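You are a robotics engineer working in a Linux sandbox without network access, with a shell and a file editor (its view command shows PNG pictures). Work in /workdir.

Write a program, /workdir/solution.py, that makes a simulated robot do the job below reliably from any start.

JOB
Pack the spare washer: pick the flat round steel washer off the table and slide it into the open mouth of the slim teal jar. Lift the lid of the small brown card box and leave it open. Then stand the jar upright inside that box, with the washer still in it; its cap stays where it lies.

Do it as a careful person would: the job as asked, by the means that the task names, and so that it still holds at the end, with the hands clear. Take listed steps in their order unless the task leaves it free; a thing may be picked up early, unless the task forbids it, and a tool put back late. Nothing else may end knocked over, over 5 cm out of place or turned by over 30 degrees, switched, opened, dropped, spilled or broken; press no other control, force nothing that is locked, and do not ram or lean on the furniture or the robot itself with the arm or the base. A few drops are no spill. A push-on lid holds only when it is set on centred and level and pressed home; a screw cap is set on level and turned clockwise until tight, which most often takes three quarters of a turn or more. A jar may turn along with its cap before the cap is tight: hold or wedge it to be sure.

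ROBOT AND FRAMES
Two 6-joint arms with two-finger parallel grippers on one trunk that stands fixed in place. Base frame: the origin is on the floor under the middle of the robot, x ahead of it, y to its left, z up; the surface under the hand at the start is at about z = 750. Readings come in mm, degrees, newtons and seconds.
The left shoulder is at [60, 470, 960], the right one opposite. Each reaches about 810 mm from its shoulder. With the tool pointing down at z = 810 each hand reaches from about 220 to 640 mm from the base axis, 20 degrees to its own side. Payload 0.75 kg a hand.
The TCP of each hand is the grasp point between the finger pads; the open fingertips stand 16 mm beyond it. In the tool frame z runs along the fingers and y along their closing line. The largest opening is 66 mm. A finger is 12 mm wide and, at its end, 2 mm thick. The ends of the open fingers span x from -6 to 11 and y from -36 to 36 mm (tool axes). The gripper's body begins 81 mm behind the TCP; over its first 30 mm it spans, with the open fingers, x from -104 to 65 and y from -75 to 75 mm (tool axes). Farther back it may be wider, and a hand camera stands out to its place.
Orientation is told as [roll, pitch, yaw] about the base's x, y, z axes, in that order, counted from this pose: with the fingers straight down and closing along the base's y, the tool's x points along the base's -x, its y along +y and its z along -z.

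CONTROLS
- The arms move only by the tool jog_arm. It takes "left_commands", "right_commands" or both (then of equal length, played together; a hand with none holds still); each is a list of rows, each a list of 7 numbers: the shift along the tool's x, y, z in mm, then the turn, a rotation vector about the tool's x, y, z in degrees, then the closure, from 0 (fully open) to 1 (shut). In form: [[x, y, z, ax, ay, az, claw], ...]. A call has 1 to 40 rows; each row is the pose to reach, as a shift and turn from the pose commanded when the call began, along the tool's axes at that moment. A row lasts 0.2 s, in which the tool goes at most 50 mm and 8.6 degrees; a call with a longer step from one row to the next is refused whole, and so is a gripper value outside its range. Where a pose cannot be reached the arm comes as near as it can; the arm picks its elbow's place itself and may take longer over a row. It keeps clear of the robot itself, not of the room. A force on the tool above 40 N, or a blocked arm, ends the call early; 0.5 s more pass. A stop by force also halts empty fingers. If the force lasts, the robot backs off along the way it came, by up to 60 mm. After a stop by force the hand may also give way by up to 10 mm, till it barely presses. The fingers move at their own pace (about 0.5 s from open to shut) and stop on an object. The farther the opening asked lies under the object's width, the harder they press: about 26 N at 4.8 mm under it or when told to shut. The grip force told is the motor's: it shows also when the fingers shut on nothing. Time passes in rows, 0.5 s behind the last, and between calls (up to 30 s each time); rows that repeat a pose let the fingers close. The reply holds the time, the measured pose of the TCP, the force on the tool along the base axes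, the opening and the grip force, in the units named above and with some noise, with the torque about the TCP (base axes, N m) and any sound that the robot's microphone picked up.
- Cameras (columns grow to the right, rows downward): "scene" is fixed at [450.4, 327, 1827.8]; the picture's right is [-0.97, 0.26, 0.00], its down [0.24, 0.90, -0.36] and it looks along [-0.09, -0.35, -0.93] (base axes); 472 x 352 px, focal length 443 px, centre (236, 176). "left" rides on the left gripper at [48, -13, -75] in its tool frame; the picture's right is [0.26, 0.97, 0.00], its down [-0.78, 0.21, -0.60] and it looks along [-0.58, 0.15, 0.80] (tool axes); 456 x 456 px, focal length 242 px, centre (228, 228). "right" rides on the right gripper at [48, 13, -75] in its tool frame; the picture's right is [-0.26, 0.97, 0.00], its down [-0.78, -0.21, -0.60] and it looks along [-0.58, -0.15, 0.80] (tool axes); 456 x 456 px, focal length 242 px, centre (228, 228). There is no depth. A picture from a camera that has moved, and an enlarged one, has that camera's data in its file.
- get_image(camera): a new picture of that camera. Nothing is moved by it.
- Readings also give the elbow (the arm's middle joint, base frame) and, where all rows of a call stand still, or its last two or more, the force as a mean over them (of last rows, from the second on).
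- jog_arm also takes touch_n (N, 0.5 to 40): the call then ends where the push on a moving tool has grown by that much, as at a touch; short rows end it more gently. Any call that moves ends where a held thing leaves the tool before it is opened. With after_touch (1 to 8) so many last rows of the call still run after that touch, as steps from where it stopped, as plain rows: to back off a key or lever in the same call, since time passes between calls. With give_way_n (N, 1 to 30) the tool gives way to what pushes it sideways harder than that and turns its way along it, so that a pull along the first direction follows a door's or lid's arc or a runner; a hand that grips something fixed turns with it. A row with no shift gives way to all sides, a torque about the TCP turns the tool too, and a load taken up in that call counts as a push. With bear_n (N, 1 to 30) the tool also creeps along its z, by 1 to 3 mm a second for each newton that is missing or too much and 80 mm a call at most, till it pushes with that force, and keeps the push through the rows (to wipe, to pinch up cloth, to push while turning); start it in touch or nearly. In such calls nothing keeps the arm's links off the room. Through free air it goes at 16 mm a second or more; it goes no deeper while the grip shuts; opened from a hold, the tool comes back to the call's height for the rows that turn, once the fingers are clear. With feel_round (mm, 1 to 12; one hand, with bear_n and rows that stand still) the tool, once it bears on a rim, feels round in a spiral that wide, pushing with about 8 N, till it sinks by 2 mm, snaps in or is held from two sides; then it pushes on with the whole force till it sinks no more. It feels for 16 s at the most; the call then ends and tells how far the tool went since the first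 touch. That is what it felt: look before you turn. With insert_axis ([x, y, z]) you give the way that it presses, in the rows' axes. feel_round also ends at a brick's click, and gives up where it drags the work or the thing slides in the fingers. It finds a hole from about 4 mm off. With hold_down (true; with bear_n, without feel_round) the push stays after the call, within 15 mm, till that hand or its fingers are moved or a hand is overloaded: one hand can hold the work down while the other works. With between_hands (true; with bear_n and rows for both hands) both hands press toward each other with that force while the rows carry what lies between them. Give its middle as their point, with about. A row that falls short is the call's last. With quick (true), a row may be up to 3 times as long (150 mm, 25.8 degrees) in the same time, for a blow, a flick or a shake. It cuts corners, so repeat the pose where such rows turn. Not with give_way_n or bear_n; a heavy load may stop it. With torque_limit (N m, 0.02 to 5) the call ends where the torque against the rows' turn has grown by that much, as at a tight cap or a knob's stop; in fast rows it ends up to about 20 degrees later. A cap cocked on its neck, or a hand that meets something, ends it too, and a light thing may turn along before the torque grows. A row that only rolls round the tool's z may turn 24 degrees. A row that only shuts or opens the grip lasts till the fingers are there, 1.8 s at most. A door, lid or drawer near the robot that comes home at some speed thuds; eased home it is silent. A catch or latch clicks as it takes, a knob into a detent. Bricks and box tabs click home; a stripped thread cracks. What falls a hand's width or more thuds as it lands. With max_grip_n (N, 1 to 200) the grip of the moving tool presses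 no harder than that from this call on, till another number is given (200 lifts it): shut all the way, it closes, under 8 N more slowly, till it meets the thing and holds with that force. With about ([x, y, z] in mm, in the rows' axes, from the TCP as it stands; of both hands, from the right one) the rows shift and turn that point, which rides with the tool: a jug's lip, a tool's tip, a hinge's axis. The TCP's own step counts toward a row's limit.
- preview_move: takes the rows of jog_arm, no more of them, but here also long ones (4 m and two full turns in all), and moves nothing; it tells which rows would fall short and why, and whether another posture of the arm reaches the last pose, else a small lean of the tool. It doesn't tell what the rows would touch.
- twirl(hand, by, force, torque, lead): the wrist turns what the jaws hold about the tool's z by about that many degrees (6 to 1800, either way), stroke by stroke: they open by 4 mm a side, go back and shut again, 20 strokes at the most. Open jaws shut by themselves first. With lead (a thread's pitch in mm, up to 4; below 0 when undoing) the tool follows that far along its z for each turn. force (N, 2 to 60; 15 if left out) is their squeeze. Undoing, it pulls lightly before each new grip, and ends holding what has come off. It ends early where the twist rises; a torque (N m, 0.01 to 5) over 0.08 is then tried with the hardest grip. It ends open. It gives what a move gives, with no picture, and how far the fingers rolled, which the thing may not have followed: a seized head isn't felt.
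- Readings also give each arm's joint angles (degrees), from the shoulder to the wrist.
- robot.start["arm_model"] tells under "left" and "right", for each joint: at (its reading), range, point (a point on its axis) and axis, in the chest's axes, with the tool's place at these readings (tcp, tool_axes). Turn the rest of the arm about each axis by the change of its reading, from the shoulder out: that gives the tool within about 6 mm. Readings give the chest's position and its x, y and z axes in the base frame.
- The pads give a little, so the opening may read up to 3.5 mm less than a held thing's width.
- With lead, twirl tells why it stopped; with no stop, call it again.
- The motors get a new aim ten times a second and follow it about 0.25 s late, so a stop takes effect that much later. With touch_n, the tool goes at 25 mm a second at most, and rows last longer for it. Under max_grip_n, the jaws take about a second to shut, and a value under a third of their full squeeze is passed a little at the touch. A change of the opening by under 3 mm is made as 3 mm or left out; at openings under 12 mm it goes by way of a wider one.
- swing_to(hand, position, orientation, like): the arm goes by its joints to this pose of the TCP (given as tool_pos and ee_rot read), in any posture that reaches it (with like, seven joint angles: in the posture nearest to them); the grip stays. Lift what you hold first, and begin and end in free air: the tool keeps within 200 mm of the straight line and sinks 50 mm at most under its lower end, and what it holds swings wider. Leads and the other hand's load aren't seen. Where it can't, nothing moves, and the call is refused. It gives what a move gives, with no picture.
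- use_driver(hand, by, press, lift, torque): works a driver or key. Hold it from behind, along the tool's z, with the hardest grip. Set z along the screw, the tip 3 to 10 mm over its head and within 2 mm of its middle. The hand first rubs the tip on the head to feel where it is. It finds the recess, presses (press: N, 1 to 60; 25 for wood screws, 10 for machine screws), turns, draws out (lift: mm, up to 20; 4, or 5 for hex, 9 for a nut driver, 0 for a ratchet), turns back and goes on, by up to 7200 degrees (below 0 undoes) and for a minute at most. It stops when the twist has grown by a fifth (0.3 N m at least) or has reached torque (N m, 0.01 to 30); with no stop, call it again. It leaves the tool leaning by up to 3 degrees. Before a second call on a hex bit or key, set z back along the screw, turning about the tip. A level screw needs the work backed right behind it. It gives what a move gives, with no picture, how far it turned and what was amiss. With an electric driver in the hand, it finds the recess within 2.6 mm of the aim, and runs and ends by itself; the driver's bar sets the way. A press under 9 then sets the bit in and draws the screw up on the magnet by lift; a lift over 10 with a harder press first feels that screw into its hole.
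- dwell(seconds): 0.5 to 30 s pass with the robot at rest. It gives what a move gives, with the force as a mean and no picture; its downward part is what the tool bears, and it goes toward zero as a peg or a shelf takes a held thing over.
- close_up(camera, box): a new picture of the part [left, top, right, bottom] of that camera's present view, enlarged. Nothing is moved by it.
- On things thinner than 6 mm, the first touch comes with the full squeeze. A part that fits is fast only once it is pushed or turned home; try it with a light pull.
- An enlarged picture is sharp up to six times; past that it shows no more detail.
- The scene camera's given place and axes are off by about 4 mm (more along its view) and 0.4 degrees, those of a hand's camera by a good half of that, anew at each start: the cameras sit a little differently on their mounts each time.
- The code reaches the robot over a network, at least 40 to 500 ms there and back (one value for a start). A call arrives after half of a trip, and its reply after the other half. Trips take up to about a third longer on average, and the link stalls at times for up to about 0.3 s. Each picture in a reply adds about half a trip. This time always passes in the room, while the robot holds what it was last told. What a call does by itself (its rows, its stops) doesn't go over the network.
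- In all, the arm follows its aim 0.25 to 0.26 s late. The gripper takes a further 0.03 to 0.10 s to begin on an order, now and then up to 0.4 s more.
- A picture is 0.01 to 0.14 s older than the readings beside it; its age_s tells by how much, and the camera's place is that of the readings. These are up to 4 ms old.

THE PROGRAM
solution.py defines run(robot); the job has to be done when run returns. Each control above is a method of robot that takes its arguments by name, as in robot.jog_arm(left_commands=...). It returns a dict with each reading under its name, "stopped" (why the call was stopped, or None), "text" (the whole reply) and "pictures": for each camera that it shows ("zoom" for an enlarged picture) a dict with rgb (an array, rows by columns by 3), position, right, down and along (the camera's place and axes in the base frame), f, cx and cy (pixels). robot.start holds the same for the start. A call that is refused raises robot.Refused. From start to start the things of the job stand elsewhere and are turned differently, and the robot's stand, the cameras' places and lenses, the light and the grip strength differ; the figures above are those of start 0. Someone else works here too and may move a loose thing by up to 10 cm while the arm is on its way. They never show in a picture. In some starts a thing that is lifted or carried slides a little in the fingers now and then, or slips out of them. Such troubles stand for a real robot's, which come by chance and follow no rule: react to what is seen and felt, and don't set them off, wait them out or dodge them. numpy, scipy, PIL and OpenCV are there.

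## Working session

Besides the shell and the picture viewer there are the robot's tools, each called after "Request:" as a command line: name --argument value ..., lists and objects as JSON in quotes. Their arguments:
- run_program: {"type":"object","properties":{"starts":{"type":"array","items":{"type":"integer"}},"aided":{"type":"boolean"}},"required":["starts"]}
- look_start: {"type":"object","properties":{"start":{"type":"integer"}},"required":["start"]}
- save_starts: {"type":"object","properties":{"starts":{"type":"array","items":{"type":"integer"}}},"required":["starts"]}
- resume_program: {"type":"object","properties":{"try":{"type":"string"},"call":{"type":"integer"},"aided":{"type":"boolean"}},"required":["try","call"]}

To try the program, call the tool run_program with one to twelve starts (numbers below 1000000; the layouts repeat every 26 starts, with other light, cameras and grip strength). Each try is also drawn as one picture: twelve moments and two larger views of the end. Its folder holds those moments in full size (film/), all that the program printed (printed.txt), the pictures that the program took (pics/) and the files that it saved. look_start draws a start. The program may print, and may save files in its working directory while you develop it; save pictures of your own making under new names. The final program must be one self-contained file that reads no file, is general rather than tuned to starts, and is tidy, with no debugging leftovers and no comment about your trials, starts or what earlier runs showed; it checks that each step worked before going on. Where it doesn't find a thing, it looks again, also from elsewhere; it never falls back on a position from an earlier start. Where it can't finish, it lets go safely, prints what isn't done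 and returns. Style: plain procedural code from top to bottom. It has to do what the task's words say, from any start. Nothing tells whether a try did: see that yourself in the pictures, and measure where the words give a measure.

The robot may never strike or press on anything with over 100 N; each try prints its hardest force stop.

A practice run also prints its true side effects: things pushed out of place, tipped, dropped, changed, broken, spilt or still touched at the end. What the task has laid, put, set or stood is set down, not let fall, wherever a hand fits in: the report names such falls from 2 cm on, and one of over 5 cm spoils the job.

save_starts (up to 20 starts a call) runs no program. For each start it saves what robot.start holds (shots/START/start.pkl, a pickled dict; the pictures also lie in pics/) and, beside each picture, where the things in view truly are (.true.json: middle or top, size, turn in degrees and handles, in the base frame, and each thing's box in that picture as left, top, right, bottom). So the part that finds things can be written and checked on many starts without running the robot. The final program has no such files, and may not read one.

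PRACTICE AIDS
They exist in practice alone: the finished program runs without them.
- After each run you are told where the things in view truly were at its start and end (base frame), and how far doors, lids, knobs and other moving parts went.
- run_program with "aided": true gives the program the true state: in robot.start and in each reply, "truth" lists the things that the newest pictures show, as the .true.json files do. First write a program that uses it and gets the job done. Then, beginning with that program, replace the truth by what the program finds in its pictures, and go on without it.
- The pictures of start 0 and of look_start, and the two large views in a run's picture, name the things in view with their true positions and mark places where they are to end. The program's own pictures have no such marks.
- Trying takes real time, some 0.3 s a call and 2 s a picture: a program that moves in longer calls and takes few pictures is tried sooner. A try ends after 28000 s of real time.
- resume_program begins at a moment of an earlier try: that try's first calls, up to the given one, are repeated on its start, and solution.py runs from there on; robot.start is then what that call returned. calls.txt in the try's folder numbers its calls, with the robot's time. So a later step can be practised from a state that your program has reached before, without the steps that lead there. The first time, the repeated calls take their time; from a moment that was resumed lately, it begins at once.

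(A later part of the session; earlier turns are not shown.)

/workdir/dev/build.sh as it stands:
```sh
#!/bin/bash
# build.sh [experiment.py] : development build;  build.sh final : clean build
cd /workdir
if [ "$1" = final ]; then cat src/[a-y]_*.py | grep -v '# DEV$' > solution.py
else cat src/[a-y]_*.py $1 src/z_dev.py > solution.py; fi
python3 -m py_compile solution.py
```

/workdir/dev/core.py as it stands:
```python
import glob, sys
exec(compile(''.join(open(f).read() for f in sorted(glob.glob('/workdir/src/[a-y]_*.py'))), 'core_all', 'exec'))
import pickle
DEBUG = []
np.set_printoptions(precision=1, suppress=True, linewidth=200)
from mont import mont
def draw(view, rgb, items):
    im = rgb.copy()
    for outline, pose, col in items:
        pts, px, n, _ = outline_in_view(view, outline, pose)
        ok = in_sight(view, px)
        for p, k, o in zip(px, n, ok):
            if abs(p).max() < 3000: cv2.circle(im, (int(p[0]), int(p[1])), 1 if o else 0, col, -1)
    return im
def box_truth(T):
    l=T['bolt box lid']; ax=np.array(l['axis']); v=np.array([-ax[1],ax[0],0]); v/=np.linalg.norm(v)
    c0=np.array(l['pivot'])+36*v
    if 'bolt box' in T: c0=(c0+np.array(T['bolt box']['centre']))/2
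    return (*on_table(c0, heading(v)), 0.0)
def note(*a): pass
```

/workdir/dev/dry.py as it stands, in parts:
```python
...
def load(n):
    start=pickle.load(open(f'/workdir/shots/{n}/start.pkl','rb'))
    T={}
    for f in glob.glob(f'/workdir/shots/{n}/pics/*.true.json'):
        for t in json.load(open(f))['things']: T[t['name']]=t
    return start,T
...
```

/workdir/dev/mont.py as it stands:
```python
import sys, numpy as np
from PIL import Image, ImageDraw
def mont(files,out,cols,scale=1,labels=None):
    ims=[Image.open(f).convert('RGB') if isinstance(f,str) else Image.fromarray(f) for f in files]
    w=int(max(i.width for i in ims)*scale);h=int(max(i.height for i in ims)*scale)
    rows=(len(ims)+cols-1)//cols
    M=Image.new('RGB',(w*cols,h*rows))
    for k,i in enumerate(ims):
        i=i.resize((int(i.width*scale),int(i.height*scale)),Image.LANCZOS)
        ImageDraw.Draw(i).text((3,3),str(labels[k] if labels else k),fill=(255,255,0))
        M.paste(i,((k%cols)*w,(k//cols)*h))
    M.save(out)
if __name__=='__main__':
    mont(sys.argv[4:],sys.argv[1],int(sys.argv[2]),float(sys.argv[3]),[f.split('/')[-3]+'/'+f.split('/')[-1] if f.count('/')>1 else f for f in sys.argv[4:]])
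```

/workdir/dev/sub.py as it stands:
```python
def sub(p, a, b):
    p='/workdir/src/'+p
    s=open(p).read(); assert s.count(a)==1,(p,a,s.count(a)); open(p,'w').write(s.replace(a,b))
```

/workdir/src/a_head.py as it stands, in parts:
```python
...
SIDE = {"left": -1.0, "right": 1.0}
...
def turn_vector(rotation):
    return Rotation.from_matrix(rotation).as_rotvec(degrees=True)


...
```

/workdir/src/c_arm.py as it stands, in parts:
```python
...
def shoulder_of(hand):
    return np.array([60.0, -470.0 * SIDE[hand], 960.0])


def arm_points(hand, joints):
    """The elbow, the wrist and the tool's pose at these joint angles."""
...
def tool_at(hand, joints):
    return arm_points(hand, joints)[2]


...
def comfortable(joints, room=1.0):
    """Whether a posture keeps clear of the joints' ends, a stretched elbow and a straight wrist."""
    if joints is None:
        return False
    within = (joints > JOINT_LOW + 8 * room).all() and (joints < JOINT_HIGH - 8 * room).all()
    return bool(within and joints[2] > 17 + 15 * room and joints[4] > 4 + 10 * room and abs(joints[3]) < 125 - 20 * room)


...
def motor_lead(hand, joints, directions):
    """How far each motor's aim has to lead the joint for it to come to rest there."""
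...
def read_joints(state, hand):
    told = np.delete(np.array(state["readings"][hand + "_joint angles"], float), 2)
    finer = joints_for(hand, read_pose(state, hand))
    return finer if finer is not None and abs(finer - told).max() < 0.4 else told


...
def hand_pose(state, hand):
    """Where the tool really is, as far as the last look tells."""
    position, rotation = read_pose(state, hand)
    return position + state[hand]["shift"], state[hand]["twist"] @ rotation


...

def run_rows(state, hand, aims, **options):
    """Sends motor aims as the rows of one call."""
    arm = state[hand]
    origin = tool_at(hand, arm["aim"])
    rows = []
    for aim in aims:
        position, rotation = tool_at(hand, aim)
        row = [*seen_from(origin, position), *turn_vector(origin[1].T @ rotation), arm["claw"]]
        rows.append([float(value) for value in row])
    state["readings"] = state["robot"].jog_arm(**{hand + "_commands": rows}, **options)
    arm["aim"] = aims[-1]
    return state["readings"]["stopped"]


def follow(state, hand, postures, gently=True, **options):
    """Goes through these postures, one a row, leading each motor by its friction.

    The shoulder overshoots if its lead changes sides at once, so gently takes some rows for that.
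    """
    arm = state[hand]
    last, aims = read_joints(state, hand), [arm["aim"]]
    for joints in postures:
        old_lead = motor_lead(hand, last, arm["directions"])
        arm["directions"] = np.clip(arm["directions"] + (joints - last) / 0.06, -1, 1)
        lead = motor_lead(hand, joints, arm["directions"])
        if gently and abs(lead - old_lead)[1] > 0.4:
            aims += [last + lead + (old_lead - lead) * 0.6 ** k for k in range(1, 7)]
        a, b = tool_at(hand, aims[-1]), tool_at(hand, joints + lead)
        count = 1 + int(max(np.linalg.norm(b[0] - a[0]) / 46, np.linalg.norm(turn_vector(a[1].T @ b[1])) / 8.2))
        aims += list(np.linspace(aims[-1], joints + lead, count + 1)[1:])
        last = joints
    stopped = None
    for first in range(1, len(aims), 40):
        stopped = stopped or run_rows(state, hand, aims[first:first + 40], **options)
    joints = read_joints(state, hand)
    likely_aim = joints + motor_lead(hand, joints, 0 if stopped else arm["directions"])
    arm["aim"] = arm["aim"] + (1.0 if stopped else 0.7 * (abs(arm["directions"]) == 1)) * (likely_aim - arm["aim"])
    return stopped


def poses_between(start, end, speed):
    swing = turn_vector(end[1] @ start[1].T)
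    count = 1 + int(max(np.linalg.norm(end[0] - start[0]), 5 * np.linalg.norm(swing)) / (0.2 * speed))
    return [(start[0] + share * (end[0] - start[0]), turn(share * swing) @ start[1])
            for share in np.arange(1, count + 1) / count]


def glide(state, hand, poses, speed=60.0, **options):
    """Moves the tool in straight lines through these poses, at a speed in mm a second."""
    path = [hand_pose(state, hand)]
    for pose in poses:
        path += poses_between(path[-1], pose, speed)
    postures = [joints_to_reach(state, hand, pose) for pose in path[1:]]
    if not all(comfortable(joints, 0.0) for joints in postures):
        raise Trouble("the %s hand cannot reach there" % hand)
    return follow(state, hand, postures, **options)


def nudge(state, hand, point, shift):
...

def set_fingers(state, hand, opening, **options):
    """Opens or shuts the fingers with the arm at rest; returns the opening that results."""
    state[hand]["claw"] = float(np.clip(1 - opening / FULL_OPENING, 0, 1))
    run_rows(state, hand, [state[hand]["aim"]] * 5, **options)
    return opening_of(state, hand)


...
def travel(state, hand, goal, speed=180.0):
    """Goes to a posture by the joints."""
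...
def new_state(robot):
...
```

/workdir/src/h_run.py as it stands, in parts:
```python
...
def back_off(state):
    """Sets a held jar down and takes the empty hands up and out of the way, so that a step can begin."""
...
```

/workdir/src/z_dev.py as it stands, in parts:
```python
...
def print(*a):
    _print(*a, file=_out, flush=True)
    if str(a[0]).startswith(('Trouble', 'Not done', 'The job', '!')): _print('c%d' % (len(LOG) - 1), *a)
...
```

```bash
cd /workdir/dev && cat > t_stop.py <<'EOF'
from core import *
for run in sys.argv[1:]:
    log=pickle.load(open(f'/workdir/runs/{run}/log.pkl','rb'))['log']
    for i,(name,kw,r) in enumerate(log):
        if name!='jog_arm': continue
        h='left' if 'left_commands' in kw else 'right'
        f=np.array(r[h+'_contact_force'])
        if r['stopped'] or np.linalg.norm(f)>27: print(run,i,h,np.delete(r[h+'_joint angles'],2),np.array(r[h+'_tool_pos']),f,(r['stopped'] or '')[:20], len(kw[h+'_commands']))
        if r['stopped'] and i<74: print(r['text'][:500])
EOF
python3 t_stop.py 018_start12 018_start3 018_start10 018_start4 019_start12; cd ..; python3 dev/mont.py dev/m1.png 4 1.0 runs/018_start12/fit_2[03459].jpg runs/018_start12/fit_3[45].jpg
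```

```text
018_start12 32 right [ 49.8  43.6  34.7  14.1 100.6  83.2] [ 376.4  -21.9 1003.4] [-21.2 -24.7 -10.9]  14
018_start12 34 right [ 49.9  44.2  33.5  14.4 100.7  83.6] [ 376.3  -18.5 1004. ] [-18.3 -21.9  -9. ]  3
018_start12 43 left [ 39.1  52.   43.5 -32.1  76.7  57.7] [591.9 170.4 900.1] [-25.2  19.2  -0.8]  16
018_start12 47 left [ 8.7 50.  60.5 43.1 50.8 18.4] [664.9 270.6 852.4] [-27.5   5.    2.5]  13
018_start12 53 left [ 9.9 51.5 63.9 47.  45.6 13.7] [660.4 259.4 824.1] [28.7 -4.  -7.7]  10
018_start12 57 left [ 38.9  54.4  37.4 -28.9  79.5  54.9] [593.7 160.9 903.7] [-26.9  22.5  -3.1]  10
018_start12 65 left [20.1 42.6 45.9 30.1 62.8 43.6] [631.8 165.1 996.4] [-27.8  10.9  -4.7]  14
018_start12 67 left [17.4 58.9 27.5 34.7 69.2 34.7] [665.  168.6 934.3] [-34.9   9.4  -3.9]  6
018_start12 72 left [18.4 59.  32.6 35.3 64.2 31.9] [663.3 159.9 906.2] [-18.7   5.9  -2.7] stopped in row 9 (le 9
time_s: 105.1
left_tool_pos: [663.3, 159.9, 906.2]
left_ee_rot: [-41.7, 1.4, 21.8]
left_contact_force: [-18.7, 5.9, -2.7]
left_wrist_torque: [-0.18, -0.29, 0.24]
left_opening: 66.0
left_grip_force: 0.1
left_joint angles: [18.4, 59.0, 0.0, 32.6, 35.3, 64.2, 31.9]
left_elbow: [333.0, 378.8, 1062.9]
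right_tool_pos: [347.9, -470.8, 1173.3]
right_ee_rot: [0.0, -15.1, 0.2]
right_contact_force: [3.9, -0.1, 6.6]
right_wrist_torque: [0.07, 0.38, 0.03]
right_opening: 65.8
right_grip_force: 0.1
right_joint
018_start12 73 left [18.4 57.  33.5 35.3 63.6 31.6] [664.8 160.2 924.1] [-26.9   8.5  -1.8] stopped in row 3 (le 6
time_s: 106.3
left_tool_pos: [664.8, 160.2, 924.1]
left_ee_rot: [-42.7, 0.1, 22.0]
left_contact_force: [-26.9, 8.5, -1.8]
left_wrist_torque: [-0.08, -0.24, 0.15]
left_opening: 66.0
left_grip_force: 0.0
left_joint angles: [18.4, 57.0, 0.0, 33.5, 35.3, 63.6, 31.6]
left_elbow: [330.0, 380.8, 1073.0]
right_tool_pos: [347.9, -470.8, 1173.3]
right_ee_rot: [0.0, -15.1, 0.2]
right_contact_force: [4.1, -0.4, 6.0]
right_wrist_torque: [0.06, 0.37, 0.07]
right_opening: 65.8
right_grip_force: 0.0
right_joint
018_start12 74 left [17.5 54.9 35.5 33.6 65.6 30.5] [660.  175.1 929.7] [-28.2   9.3  -2. ] stopped in row 3 (le 17
018_start12 75 left [17.5 49.3 36.1 33.8 65.2 29.8] [660.2 175.4 990.8] [-8.7  2.6  1.2] stopped in row 7 (le 7
018_start12 81 left [  17.8   42.6   47.    34.    66.9 -146.9] [624.6 180.7 990.7] [-28.1   9.2  -5. ]  24
018_start12 83 left [  18.2   56.1   32.9   33.9   67.  -145.9] [657.7 165.6 932.6] [-34.7  12.8  -3.9]  6
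018_start12 85 left [  18.3   55.8   34.3   34.2   65.5 -147.1] [658.7 164.9 928.2] [-22.8   7.5  -5.1] stopped in row 9 (le 23
018_start12 86 left [  18.4   49.2   34.7   34.3   65.1 -147.5] [ 657.7  163.7 1002.3] [10.  -2.3  7.3] stopped in row 13 (l 13
018_start12 92 left [  18.    42.7   46.7   33.5   66.9 -145.8] [624.8 179.7 991. ] [-28.9   8.9  -6. ]  24
018_start12 94 left [  18.2   56.2   33.    34.1   66.7 -146.2] [658.2 164.9 931.3] [-35.3  11.8  -4.5]  6
018_start12 100 left [  23.    56.7   37.9   33.8   58.3 -146. ] [645.5 118.6 902.1] [-32.8  13.9  -1. ] stopped in row 34 (l 38
018_start12 101 left [ 39.   42.9  61.2 -30.3  61.8  34.4] [577.3 165.5 895.9] [ 23.5 -17.8  -3.2]  21
018_start12 121 right [ 28.8  58.6  34.4  40.6  55.8 -92.2] [614.9 -42.1 919. ] [-27.5 -15.    0.5]  19
018_start12 123 left [23.9 39.7 47.1  2.1 54.9 -1.6] [ 662.2  196.7 1013.1] [-30.8  13.5 -10.1]  31
018_start12 128 left [23.2 38.8 50.1  3.  51.7 -2.6] [ 664.4  201.6 1007.5] [ 33.3 -14.8   4.5]  9
018_start12 132 left [22.9 39.3 51.6  3.5 49.8 -3.4] [666.5 203.2 995.2] [ 32.4 -14.    3.7]  7
018_start12 140 left [22.9 26.7 61.4  3.2 52.5 -3. ] [ 622.6  222.4 1056.7] [ 24.9 -10.2   4.1]  19
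018_start3 21 right [62.1 44.5 44.   1.2 41.5  0.3] [ 387.6  155.2 1012. ] [-13.2 -27.2  -6.1]  22
018_start3 23 right [61.  43.6 49.8  5.3 35.8 -2.5] [391.4 151.5 992.5] [16.4 28.6  2.1]  9
018_start3 26 right [61.1 43.3 50.5  5.8 35.5 -2.8] [389.4 151.3 992.3] [15.9 29.6  1.7]  7
018_start3 36 left [ 39.2  34.7  50.7   3.7 105.8   4.2] [ 424.2  157.2 1001.1] [ 20.7 -17.2   5.6]  7
018_start3 75 right [ 80.2  50.1  48.3 -48.3  41.9 108.6] [277.3 201.9 953.5] [ -2.9 -28.5  -1.3]  38
018_start3 100 right [ 50.2  40.9  54.7  19.7  28.9 -63. ] [ 485.8   93.2 1011.4] [19.5 21.7  0.3]  12
018_start3 117 left [ 44.8  35.2  38.   11.4 103.6  35.2] [ 401.1   76.9 1061.8] [-18.3  18.7 -11.4]  15
018_start10 22 right [63.7 43.6 33.3  0.  85.8 -0.5] [ 326.2   69.3 1014.1] [-12.6 -26.8  -9.2]  19
018_start10 24 right [63.6 39.7 45.5 -0.7 75.9 -0.9] [329.2  67.4 988.5] [13.9 29.8  5.3]  9
018_start10 28 right [63.5 41.1 37.9 -0.4 82.1 -0.9] [ 329.3   67.4 1014.8] [-11.9 -25.9 -10.1]  18
018_start10 29 right [63.5 42.  36.2 -0.2 83.4 -0.9] [ 329.4   68.2 1015.6] [-13.3 -26.7 -10.1]  5
018_start10 54 left [27.8 44.4 59.1  7.6 40.9 74.6] [636.7 147.  901. ] [ 27.2 -13.8  -0.7]  40
018_start10 77 right [23.4 61.3 37.2 80.  66.7 79.5] [595.4 -41.3 963.5] [-26.4 -12.5   1.8]  20
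018_start10 81 right [ 48.1  33.4  58.8   7.7  54.8 -18.5] [460.2   8.7 999.7] [18.9 19.8  2.9]  36
018_start4 30 right [ 49.1  39.3  41.6   7.8 106.4  42. ] [ 372.4  -70.1 1005.9] [-18.6 -20.7  -9.6]  10
018_start4 32 right [ 49.6  39.9  40.5   8.1 106.3  42.1] [ 370.3  -63.8 1005.6] [-17.2 -20.9  -8.2]  3
018_start4 48 left [ 53.3  56.3  46.1 -36.8  87.6  18. ] [484.7 101.1 854.7] [-18.2  22.5   1.8]  6
018_start4 52 left [ 53.2  55.4  53.8 -37.   81.4  22.2] [478.8 108.4 824. ] [ 18.8 -24.1  -6.6]  10
019_start12 8 left [ 39.   52.4  42.6 -32.   77.5  57.5] [592.5 171.5 901.3] [-23.6  20.5  -0.8]  16
019_start12 20 left [ 9.7 51.2 64.5 48.4 44.9 12.6] [661.3 259.9 826.1] [29.3 -2.5 -7.4]  10
019_start12 30 left [11.1 46.4 64.8 44.2 47.9 18.7] [652.8 247.9 867. ] [26.4 -4.5 -6.6]  2
019_start12 32 left [11.9 45.  65.4 43.4 47.9 20.2] [649.1 241.6 877.5] [27.  -3.7 -5.8]  2
019_start12 36 left [14.  43.  66.3 42.  47.5 23.3] [640.6 224.2 892.4] [27.8 -5.6 -3.4]  2
019_start12 38 left [15.1 41.8 67.6 41.8 46.5 24.6] [634.7 214.6 897. ] [27.  -5.6 -4.2]  2
019_start12 42 left [17.9 40.6 68.4 40.5 45.3 27.3] [623.3 191.6 903.3] [26.8 -8.  -3.9]  2
019_start12 44 left [19.  40.2 69.8 41.2 43.9 27.3] [617.5 181.8 900.8] [27.4 -7.7 -4.3]  2
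```

View /workdir/dev/m1.png

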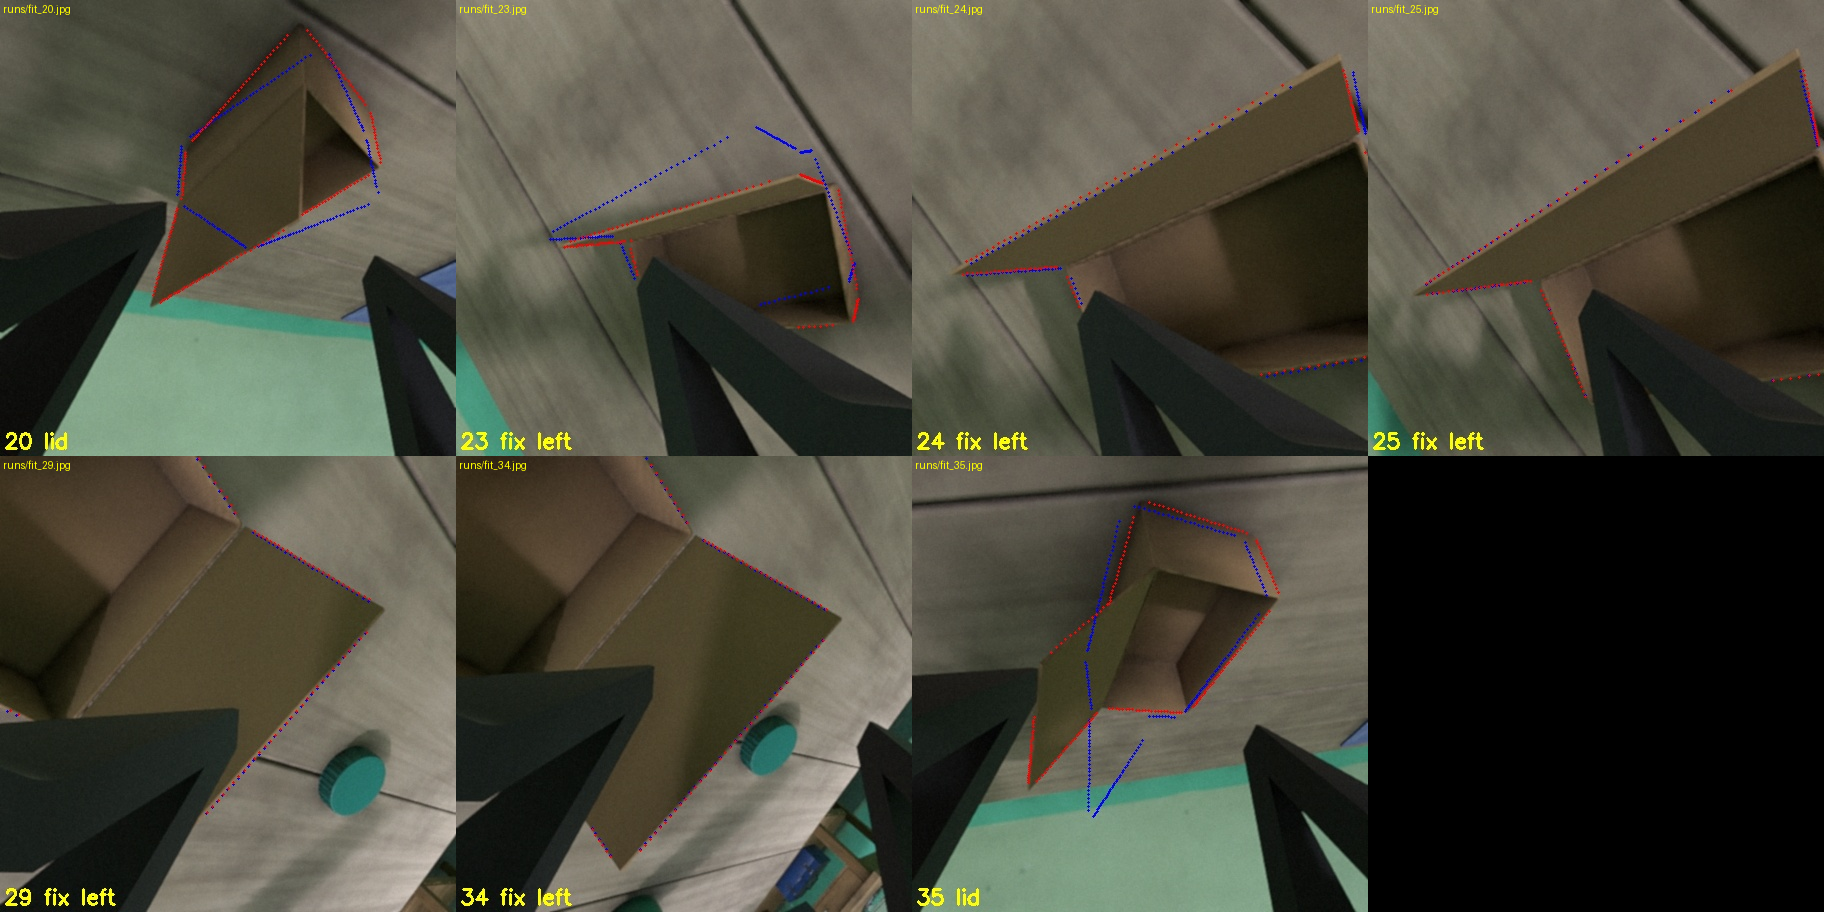

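```bash
cd /workdir/dev && cat > t_fric.py <<'EOF'
from core import *
def jac(h,j):
    p,R=tool_at(h,j); J=[]
    for s in np.eye(6)*.01:
        q,S=tool_at(h,j+s); J.append([*(q-p)/1000,*np.radians(turn_vector(S@R.T))])
    return np.array(J)/np.radians(.01)
if __name__=='__main__':
  for run in sys.argv[1:]:
    log=pickle.load(open(f'/workdir/runs/{run}/log.pkl','rb'))['log']
    for h in SIDE:
        T=[];L=[]
        for i,(name,kw,r) in enumerate(log):
            if name!='jog_arm' or h+'_commands' not in kw or r['stopped']: continue
            j=np.delete(r[h+'_joint angles'],2)
            _,w,(t,_)=arm_points(h,j); L.append(np.linalg.norm((.75*w+.25*t-shoulder_of(h))[:2]))
            T.append(jac(h,j)@[*r[h+'_contact_force'],*r[h+'_wrist_torque']])
        T=np.array(T); L=np.array(L)
        if len(T)<5: continue
        print(run,h,len(T),'lo',np.round(np.percentile(T,5,0),2).tolist(),'hi',np.round(np.percentile(T,95,0),2).tolist(),'sh/lever',np.round(np.percentile(T[:,1]/L*1000,[5,25,75,95]),1))
EOF
python3 t_fric.py 018_start12 018_start3 018_start10 018_start4 014_start6; grep -A3 '^stopped\|stopped' /workdir/runs/018_start12/dev.txt 2>/dev/null | head; python3 - <<'EOF'
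import pickle
log=pickle.load(open('/workdir/runs/018_start12/log.pkl','rb'))['log']
for i in (72,85,100): print(log[i][2]['stopped'])
EOF
```

```text
018_start12 left 50 lo [-2.88, -4.09, -6.23, -0.71, -5.25, -0.08] hi [3.31, 3.7, 6.91, 0.54, 6.67, 0.05] sh/lever [-7.3 -3.3  3.1  6.2]
018_start12 right 23 lo [-0.49, -4.78, -4.4, -0.26, -2.3, -0.04] hi [1.59, 4.54, 6.46, 0.19, 5.75, 0.06] sh/lever [-9.  -5.6  6.5  8.5]
018_start3 left 49 lo [-0.93, -2.65, -4.27, -0.42, -2.83, -0.07] hi [0.83, 2.8, 5.82, 0.62, 4.95, 0.06] sh/lever [-7.  -2.4  2.9  8.7]
018_start3 right 23 lo [-1.55, -4.96, -5.24, -0.22, -4.03, -0.07] hi [0.77, 3.48, 4.91, 0.3, 4.11, 0.05] sh/lever [-11.9  -5.6   1.1   7.4]
018_start10 left 38 lo [-0.75, -4.19, -6.49, -0.16, -3.66, -0.11] hi [0.82, 2.38, 5.35, 0.16, 2.91, 0.07] sh/lever [-9.1 -6.7  1.9  5.8]
018_start10 right 22 lo [-1.09, -2.78, -5.66, -0.58, -4.52, -0.09] hi [2.68, 4.04, 6.99, 0.36, 5.85, 0.07] sh/lever [-5.4 -2.9  3.1  7.3]
018_start4 left 26 lo [-3.0, -2.7, -4.44, -0.43, -2.95, -0.06] hi [1.34, 2.4, 5.57, 0.79, 4.24, 0.04] sh/lever [-6.8 -4.1  5.4  9.2]
018_start4 right 19 lo [-0.52, -2.92, -4.02, -0.26, -2.15, -0.03] hi [0.8, 3.91, 6.36, 0.17, 4.95, 0.06] sh/lever [-6.  -4.8  5.8  8.9]
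014_start6 left 168 lo [-0.7, -3.59, -4.57, -0.28, -4.06, -0.11] hi [0.75, 4.41, 4.75, 0.22, 3.84, 0.09] sh/lever [-6.6 -4.5  7.1 10.1]
stopped in row 9 (left hand): the force on the tool passed its limit at 40 N (the readings are from after the stop); the commanded pose is now the measured one
stopped in row 9 (left hand): the force on the tool passed its limit at 40 N (the readings are from after the stop); the commanded pose is now the measured one
stopped in row 34 (left hand): the force on the tool passed its limit at 40 N (the readings are from after the stop); the commanded pose is now the measured one
```

```bash
cd /workdir/dev && cat > t_fric2.py <<'EOF'
from core import *
def jw(h,j):
    w=arm_points(h,j)[1]
    return np.array([(arm_points(h,j+s)[1]-w)/1000 for s in np.eye(6)[:3]*.01])/np.radians(.01)
for run in sys.argv[1:]:
    log=pickle.load(open(f'/workdir/runs/{run}/log.pkl','rb'))['log']
    for h in SIDE:
        T=[]
        for i,(name,kw,r) in enumerate(log):
            if name!='jog_arm' or h+'_commands' not in kw or r['stopped']: continue
            j=np.delete(r[h+'_joint angles'],2)
            _,w,(t,_)=arm_points(h,j); L=np.linalg.norm((.75*w+.25*t-shoulder_of(h))[:2])
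            T.append([*jw(h,j)@r[h+'_contact_force'],L,j[2],j[4],np.linalg.norm(r[h+'_contact_force']),j[1]+j[2]])
        T=np.array(T)
        if len(T)<5: continue
        print(run,h,len(T),'lo',np.percentile(T[:,:3],3,0),'hi',np.percentile(T[:,:3],97,0))
        if run==sys.argv[1] and h=='left': print(T[np.argsort(T[:,4])][::2])
EOF
python3 t_fric2.py 018_start12 018_start3 018_start10 018_start4 014_start6
```

```text
018_start12 left 50 lo [-0.7 -3.  -2.3] hi [0.6 4.8 2.7]
[[  0.9  -2.1   0.5 607.7  27.5  69.2  36.4  86.4]
 [ -0.8  -2.3   1.  602.9  32.9  67.   37.2  89. ]
 [  0.2  -2.5  -0.8 608.4  33.3  64.3   9.4  92.4]
 [ -0.4  -2.3   1.3 586.7  37.4  79.5  35.2  91.8]
 [ -0.7  -2.8  -1.8 603.2  38.7  60.8   7.9  95. ]
 [  0.6  -3.    1.2 579.8  43.5  76.7  31.7  95.5]
 [  0.3  -2.3   1.7 567.8  46.7  66.9  30.8  89.4]
 [  0.1  -1.6   2.5 567.9  47.1  54.9  35.1  86.8]
 [ -0.1  -2.8  -2.3 568.2  51.1  50.4  10.   90.6]
 [ -0.6  -3.   -2.3 569.4  53.2  47.8   9.8  93.2]
 [  0.2  -0.1   1.9 570.9  54.2  46.4  17.1  94.9]
 [  0.5  -3.7  -2.  570.7  54.3  46.3   6.9  94.9]
 [ -0.3   4.1  -0.5 539.4  61.1  62.5  20.8  96.5]
 [ -0.1   4.8  -1.  519.5  61.4  52.5  27.2  88.1]
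 [  0.1  -2.1  -1.9 568.   62.2  46.9   8.  114.7]
 [ -0.5   4.5  -1.6 564.6  63.9  45.6  30.  115.4]
 [ -0.4   3.   -1.2 544.1  71.3  41.5  18.7 111.3]
 [  0.6   4.5  -1.5 527.8  75.   44.7  25.  110.1]
 [  0.3   1.9  -2.3 250.   89.6  95.3  17.5  70. ]
 [  0.2   2.9  -1.4 256.1  89.9  95.   16.3  71.2]
 [ -0.    2.9  -1.2 255.8  90.5  94.5  15.2  71.6]
 [ -0.1  -2.2  -2.4 453.3  96.8  26.5   8.  115. ]
 [ -0.3  -2.4   2.1 452.4  96.8  27.6  16.8 114.9]
 [  0.6  -1.9   2.8 425.6 100.   31.3  18.4 110.7]
 [  0.1   0.3   0.1 423.6 102.   28.2   0.8 113.2]]
018_start12 right 23 lo [-0.6 -5.4 -3.2] hi [0.7 4.5 2.6]
018_start3 left 49 lo [-0.6 -2.6 -2.1] hi [0.7 3.5 2.4]
018_start3 right 23 lo [-0.9 -5.8 -2.8] hi [0.7 4.4 2. ]
018_start10 left 38 lo [-0.6 -2.6 -4. ] hi [0.5 4.  2.8]
018_start10 right 22 lo [-0.7 -5.2 -1.9] hi [0.7 4.2 1.7]
018_start4 left 26 lo [-0.9 -2.7 -2.1] hi [0.7 4.2 2.5]
018_start4 right 19 lo [-0.6 -5.2 -2. ] hi [0.3 4.6 2.7]
014_start6 left 168 lo [-0.6 -2.7 -2. ] hi [0.6 4.4 2.5]
```

```bash
cd /workdir/dev && python3 - <<'EOF'
from sub import sub
def between(p,a,b,new):
    p='/workdir/src/'+p; s=open(p).read(); i=s.index(a); j=s.index(b,i) if b else len(s); open(p,'w').write(s[:i]+new+s[j:])
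# --- force stops of a stretched arm
sub('c_arm.py','joints[2] > 17 + 15 * room','joints[2] > 17 + 28 * room')
sub('c_arm.py','def follow(state, hand, postures, gently=True, **options):','def play(state, hand, postures, gently):')
sub('c_arm.py','aims[first:first + 40], **options)','aims[first:first + 40])')
between('c_arm.py','''    joints = read_joints(state, hand)
    likely_aim''','def poses_between','''    joints = read_joints(state, hand)
    if stopped:
        arm["aim"], arm["directions"] = joints, np.array([0.0, 1.0, 1.0, 0.0, 0.0, 0.0])
    else:
        likely_aim = joints + motor_lead(hand, joints, arm["directions"])
        arm["aim"] = arm["aim"] + 0.7 * (abs(arm["directions"]) == 1) * (likely_aim - arm["aim"])
    return stopped


def follow(state, hand, postures, gently=True):
    """Plays postures; returns why the arm stopped, if it did.

    A stretched arm reads its own friction as a force, so there it takes the way up again after such a stop.
    """
    for _ in range(6):
        stopped = play(state, hand, postures, gently)
        joints = read_joints(state, hand)
        if not stopped or "force" not in stopped or joints[2] > 70:
            break
        postures = postures[np.argmin(np.linalg.norm(postures - joints, axis=1)):]
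    return stopped


''')
sub('c_arm.py','def glide(state, hand, poses, speed=60.0, **options):','def glide(state, hand, poses, speed=60.0):')
sub('c_arm.py','return follow(state, hand, postures, **options)','return follow(state, hand, postures)')
sub('c_arm.py','def run_rows(state, hand, aims, **options):','def run_rows(state, hand, aims):')
sub('c_arm.py','rows}, **options)','rows})')
sub('c_arm.py','def set_fingers(state, hand, opening, **options):','def set_fingers(state, hand, opening):')
sub('c_arm.py','* 5, **options)','* 5)')
EOF
cat > x7.py <<'EOF'
def run(robot):
    state = new_state(robot)
    back_off(state)
    h = 'left'
    travel(state, h, np.array([18.0, 42, 47, 34, 66, 34]))
    a = tool_at(h, np.array([17.4, 55.9, 27.5, 34.7, 69.2, 34.7])); b = tool_at(h, np.array([18.4, 50, 42.6, 35.3, 64.2, 31.9]))
    for k in range(10):
        p = (a, b)[k % 2]
        s = glide(state, h, [p], 20 + 10 * (k // 2))
        print('!', k, bool(s), p[0] - hand_pose(state, h)[0], read_joints(state, h), state['readings']['left_contact_force'])
EOF
./build.sh dev/x7.py
```

```text
(no output)
```

Request:
run_program --starts '[12]' --aided true

```text
start 12: the program ran to its end; ended at 77 s after 33 calls; force stops 23, the hardest at 40 N; side effects: none; picture: runs/020_start12/film.png
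truly, at the start (base frame, mm): washer middle [464.0, -126.0, 751.0], turned 160.0 degrees; teal jar top [353.0, 2.0, 754.0], turned 102.0 degrees; bolt box lid middle [668.0, 216.0, 801.0], turned to -0.0 degrees (shut 0.0, open 130.0); teal ribbed jar middle [353.0, 2.0, 847.0], turned 102.0 degrees; spares box top [666.0, 212.0, 754.0], turned 152.0 degrees
truly, at the end (base frame, mm): washer middle [464.0, -126.0, 751.0], turned 160.0 degrees; teal jar top [353.0, 2.0, 754.0], turned 102.0 degrees; bolt box lid middle [668.0, 216.0, 801.0], turned to -0.0 degrees (shut 0.0, open 130.0); teal ribbed jar middle [353.0, 2.0, 847.0], turned 102.0 degrees; bolt box middle [666.0, 212.0, 775.0], turned 152.0 degrees; teal ribbed jar cap middle [600.0, -50.0, 760.0], turned -90.0 degrees
truly, parts that move: bolt box lid turns from 0 (shut) to 130 (open) degrees: -0 at the start, -0 to -0 on the way, -0 at the end
2.2] [-10.5, 3.3, -3.9]
c10 ! 2 False [ -2.8  -0.3 -18.3] [17.3 56.  24.3 34.5 70.3 35.7] [-32.7, 8.9, -5.2]
c11 ! stopped: stopped in row 9 (left hand): the force on the tool passed its limit at 40 N (the readings
c12 ! stopped: stopped in row 7 (left hand): the force on the tool passed its limit at 40 N (the readings
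c13 ! stopped: stopped in row 10 (left hand): the force on the tool passed its limit at 40 N (the reading
c14 ! stopped: stopped in row 10 (left hand): the force on the tool passed its limit at 40 N (the reading
c15 ! stopped: stopped in row 10 (left hand): the force on the tool passed its limit at 40 N (the reading
c16 ! stopped: stopped in row 9 (left hand): the force on the tool passed its limit at 40 N (the readings
c16 ! 3 True [-11.   -1.1 -34. ] [17.9 49.8 37.6 35.2 65.3 32.5] [-21.5, 6.7, -5.9]
c17 ! 4 False [  0.4   0.2 -13.6] [17.4 54.5 28.  34.9 68.9 34.4] [-35.0, 10.1, -6.2]
c18 ! stopped: stopped in row 9 (left hand): the force on the tool passed its limit at 40 N (the readings
c19 ! stopped: stopped in row 10 (left hand): the force on the tool passed its limit at 40 N (the reading
c20 ! stopped: stopped in row 10 (left hand): the force on the tool passed its limit at 40 N (the reading
c21 ! stopped: stopped in row 9 (left hand): the force on the tool passed its limit at 40 N (the readings
c22 ! stopped: stopped in row 9 (left hand): the force on the tool passed its limit at 40 N (the readings
c23 ! 5 False [ -2.6  -0.9 -18. ] [18.2 48.3 43.  35.7 63.3 31.2] [36.6, -10.2, 2.5]
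c24 ! 6 False [ 0.9 -0.1 -0.7] [17.3 55.9 27.5 35.1 69.5 34.8] [-34.8, 9.9, -5.7]
c25 ! stopped: stopped in row 9 (left hand): the force on the tool passed its limit at 40 N (the readings
c26 ! stopped: stopped in row 10 (left hand): the force on the tool passed its limit at 40 N (the reading
c27 ! stopped: stopped in row 9 (left hand): the force on the tool passed its limit at 40 N (the readings
c28 ! 7 False [ -2.8  -1.6 -13.8] [18.1 49.5 41.3 35.5 64.9 31.9] [38.3, -11.2, 2.4]
c29 ! 8 False [-1.7 -2.2 19.7] [17.1 58.5 25.8 34.8 70.1 35.5] [-33.9, 9.6, -4.7]
c30 ! stopped: stopped in row 9 (left hand): the force on the tool passed its limit at 40 N (the readings
c31 ! stopped: stopped in row 9 (left hand): the force on the tool passed its limit at 40 N (the readings
c32 ! stopped: stopped in row 9 (left hand): the force on the tool passed its limit at 40 N (the readings
c33 ! 9 False [ -3.8  -2.9 -11.7] [18.  49.2 42.3 35.7 63.9 31.7] [37.4, -11.1, 2.0]
```

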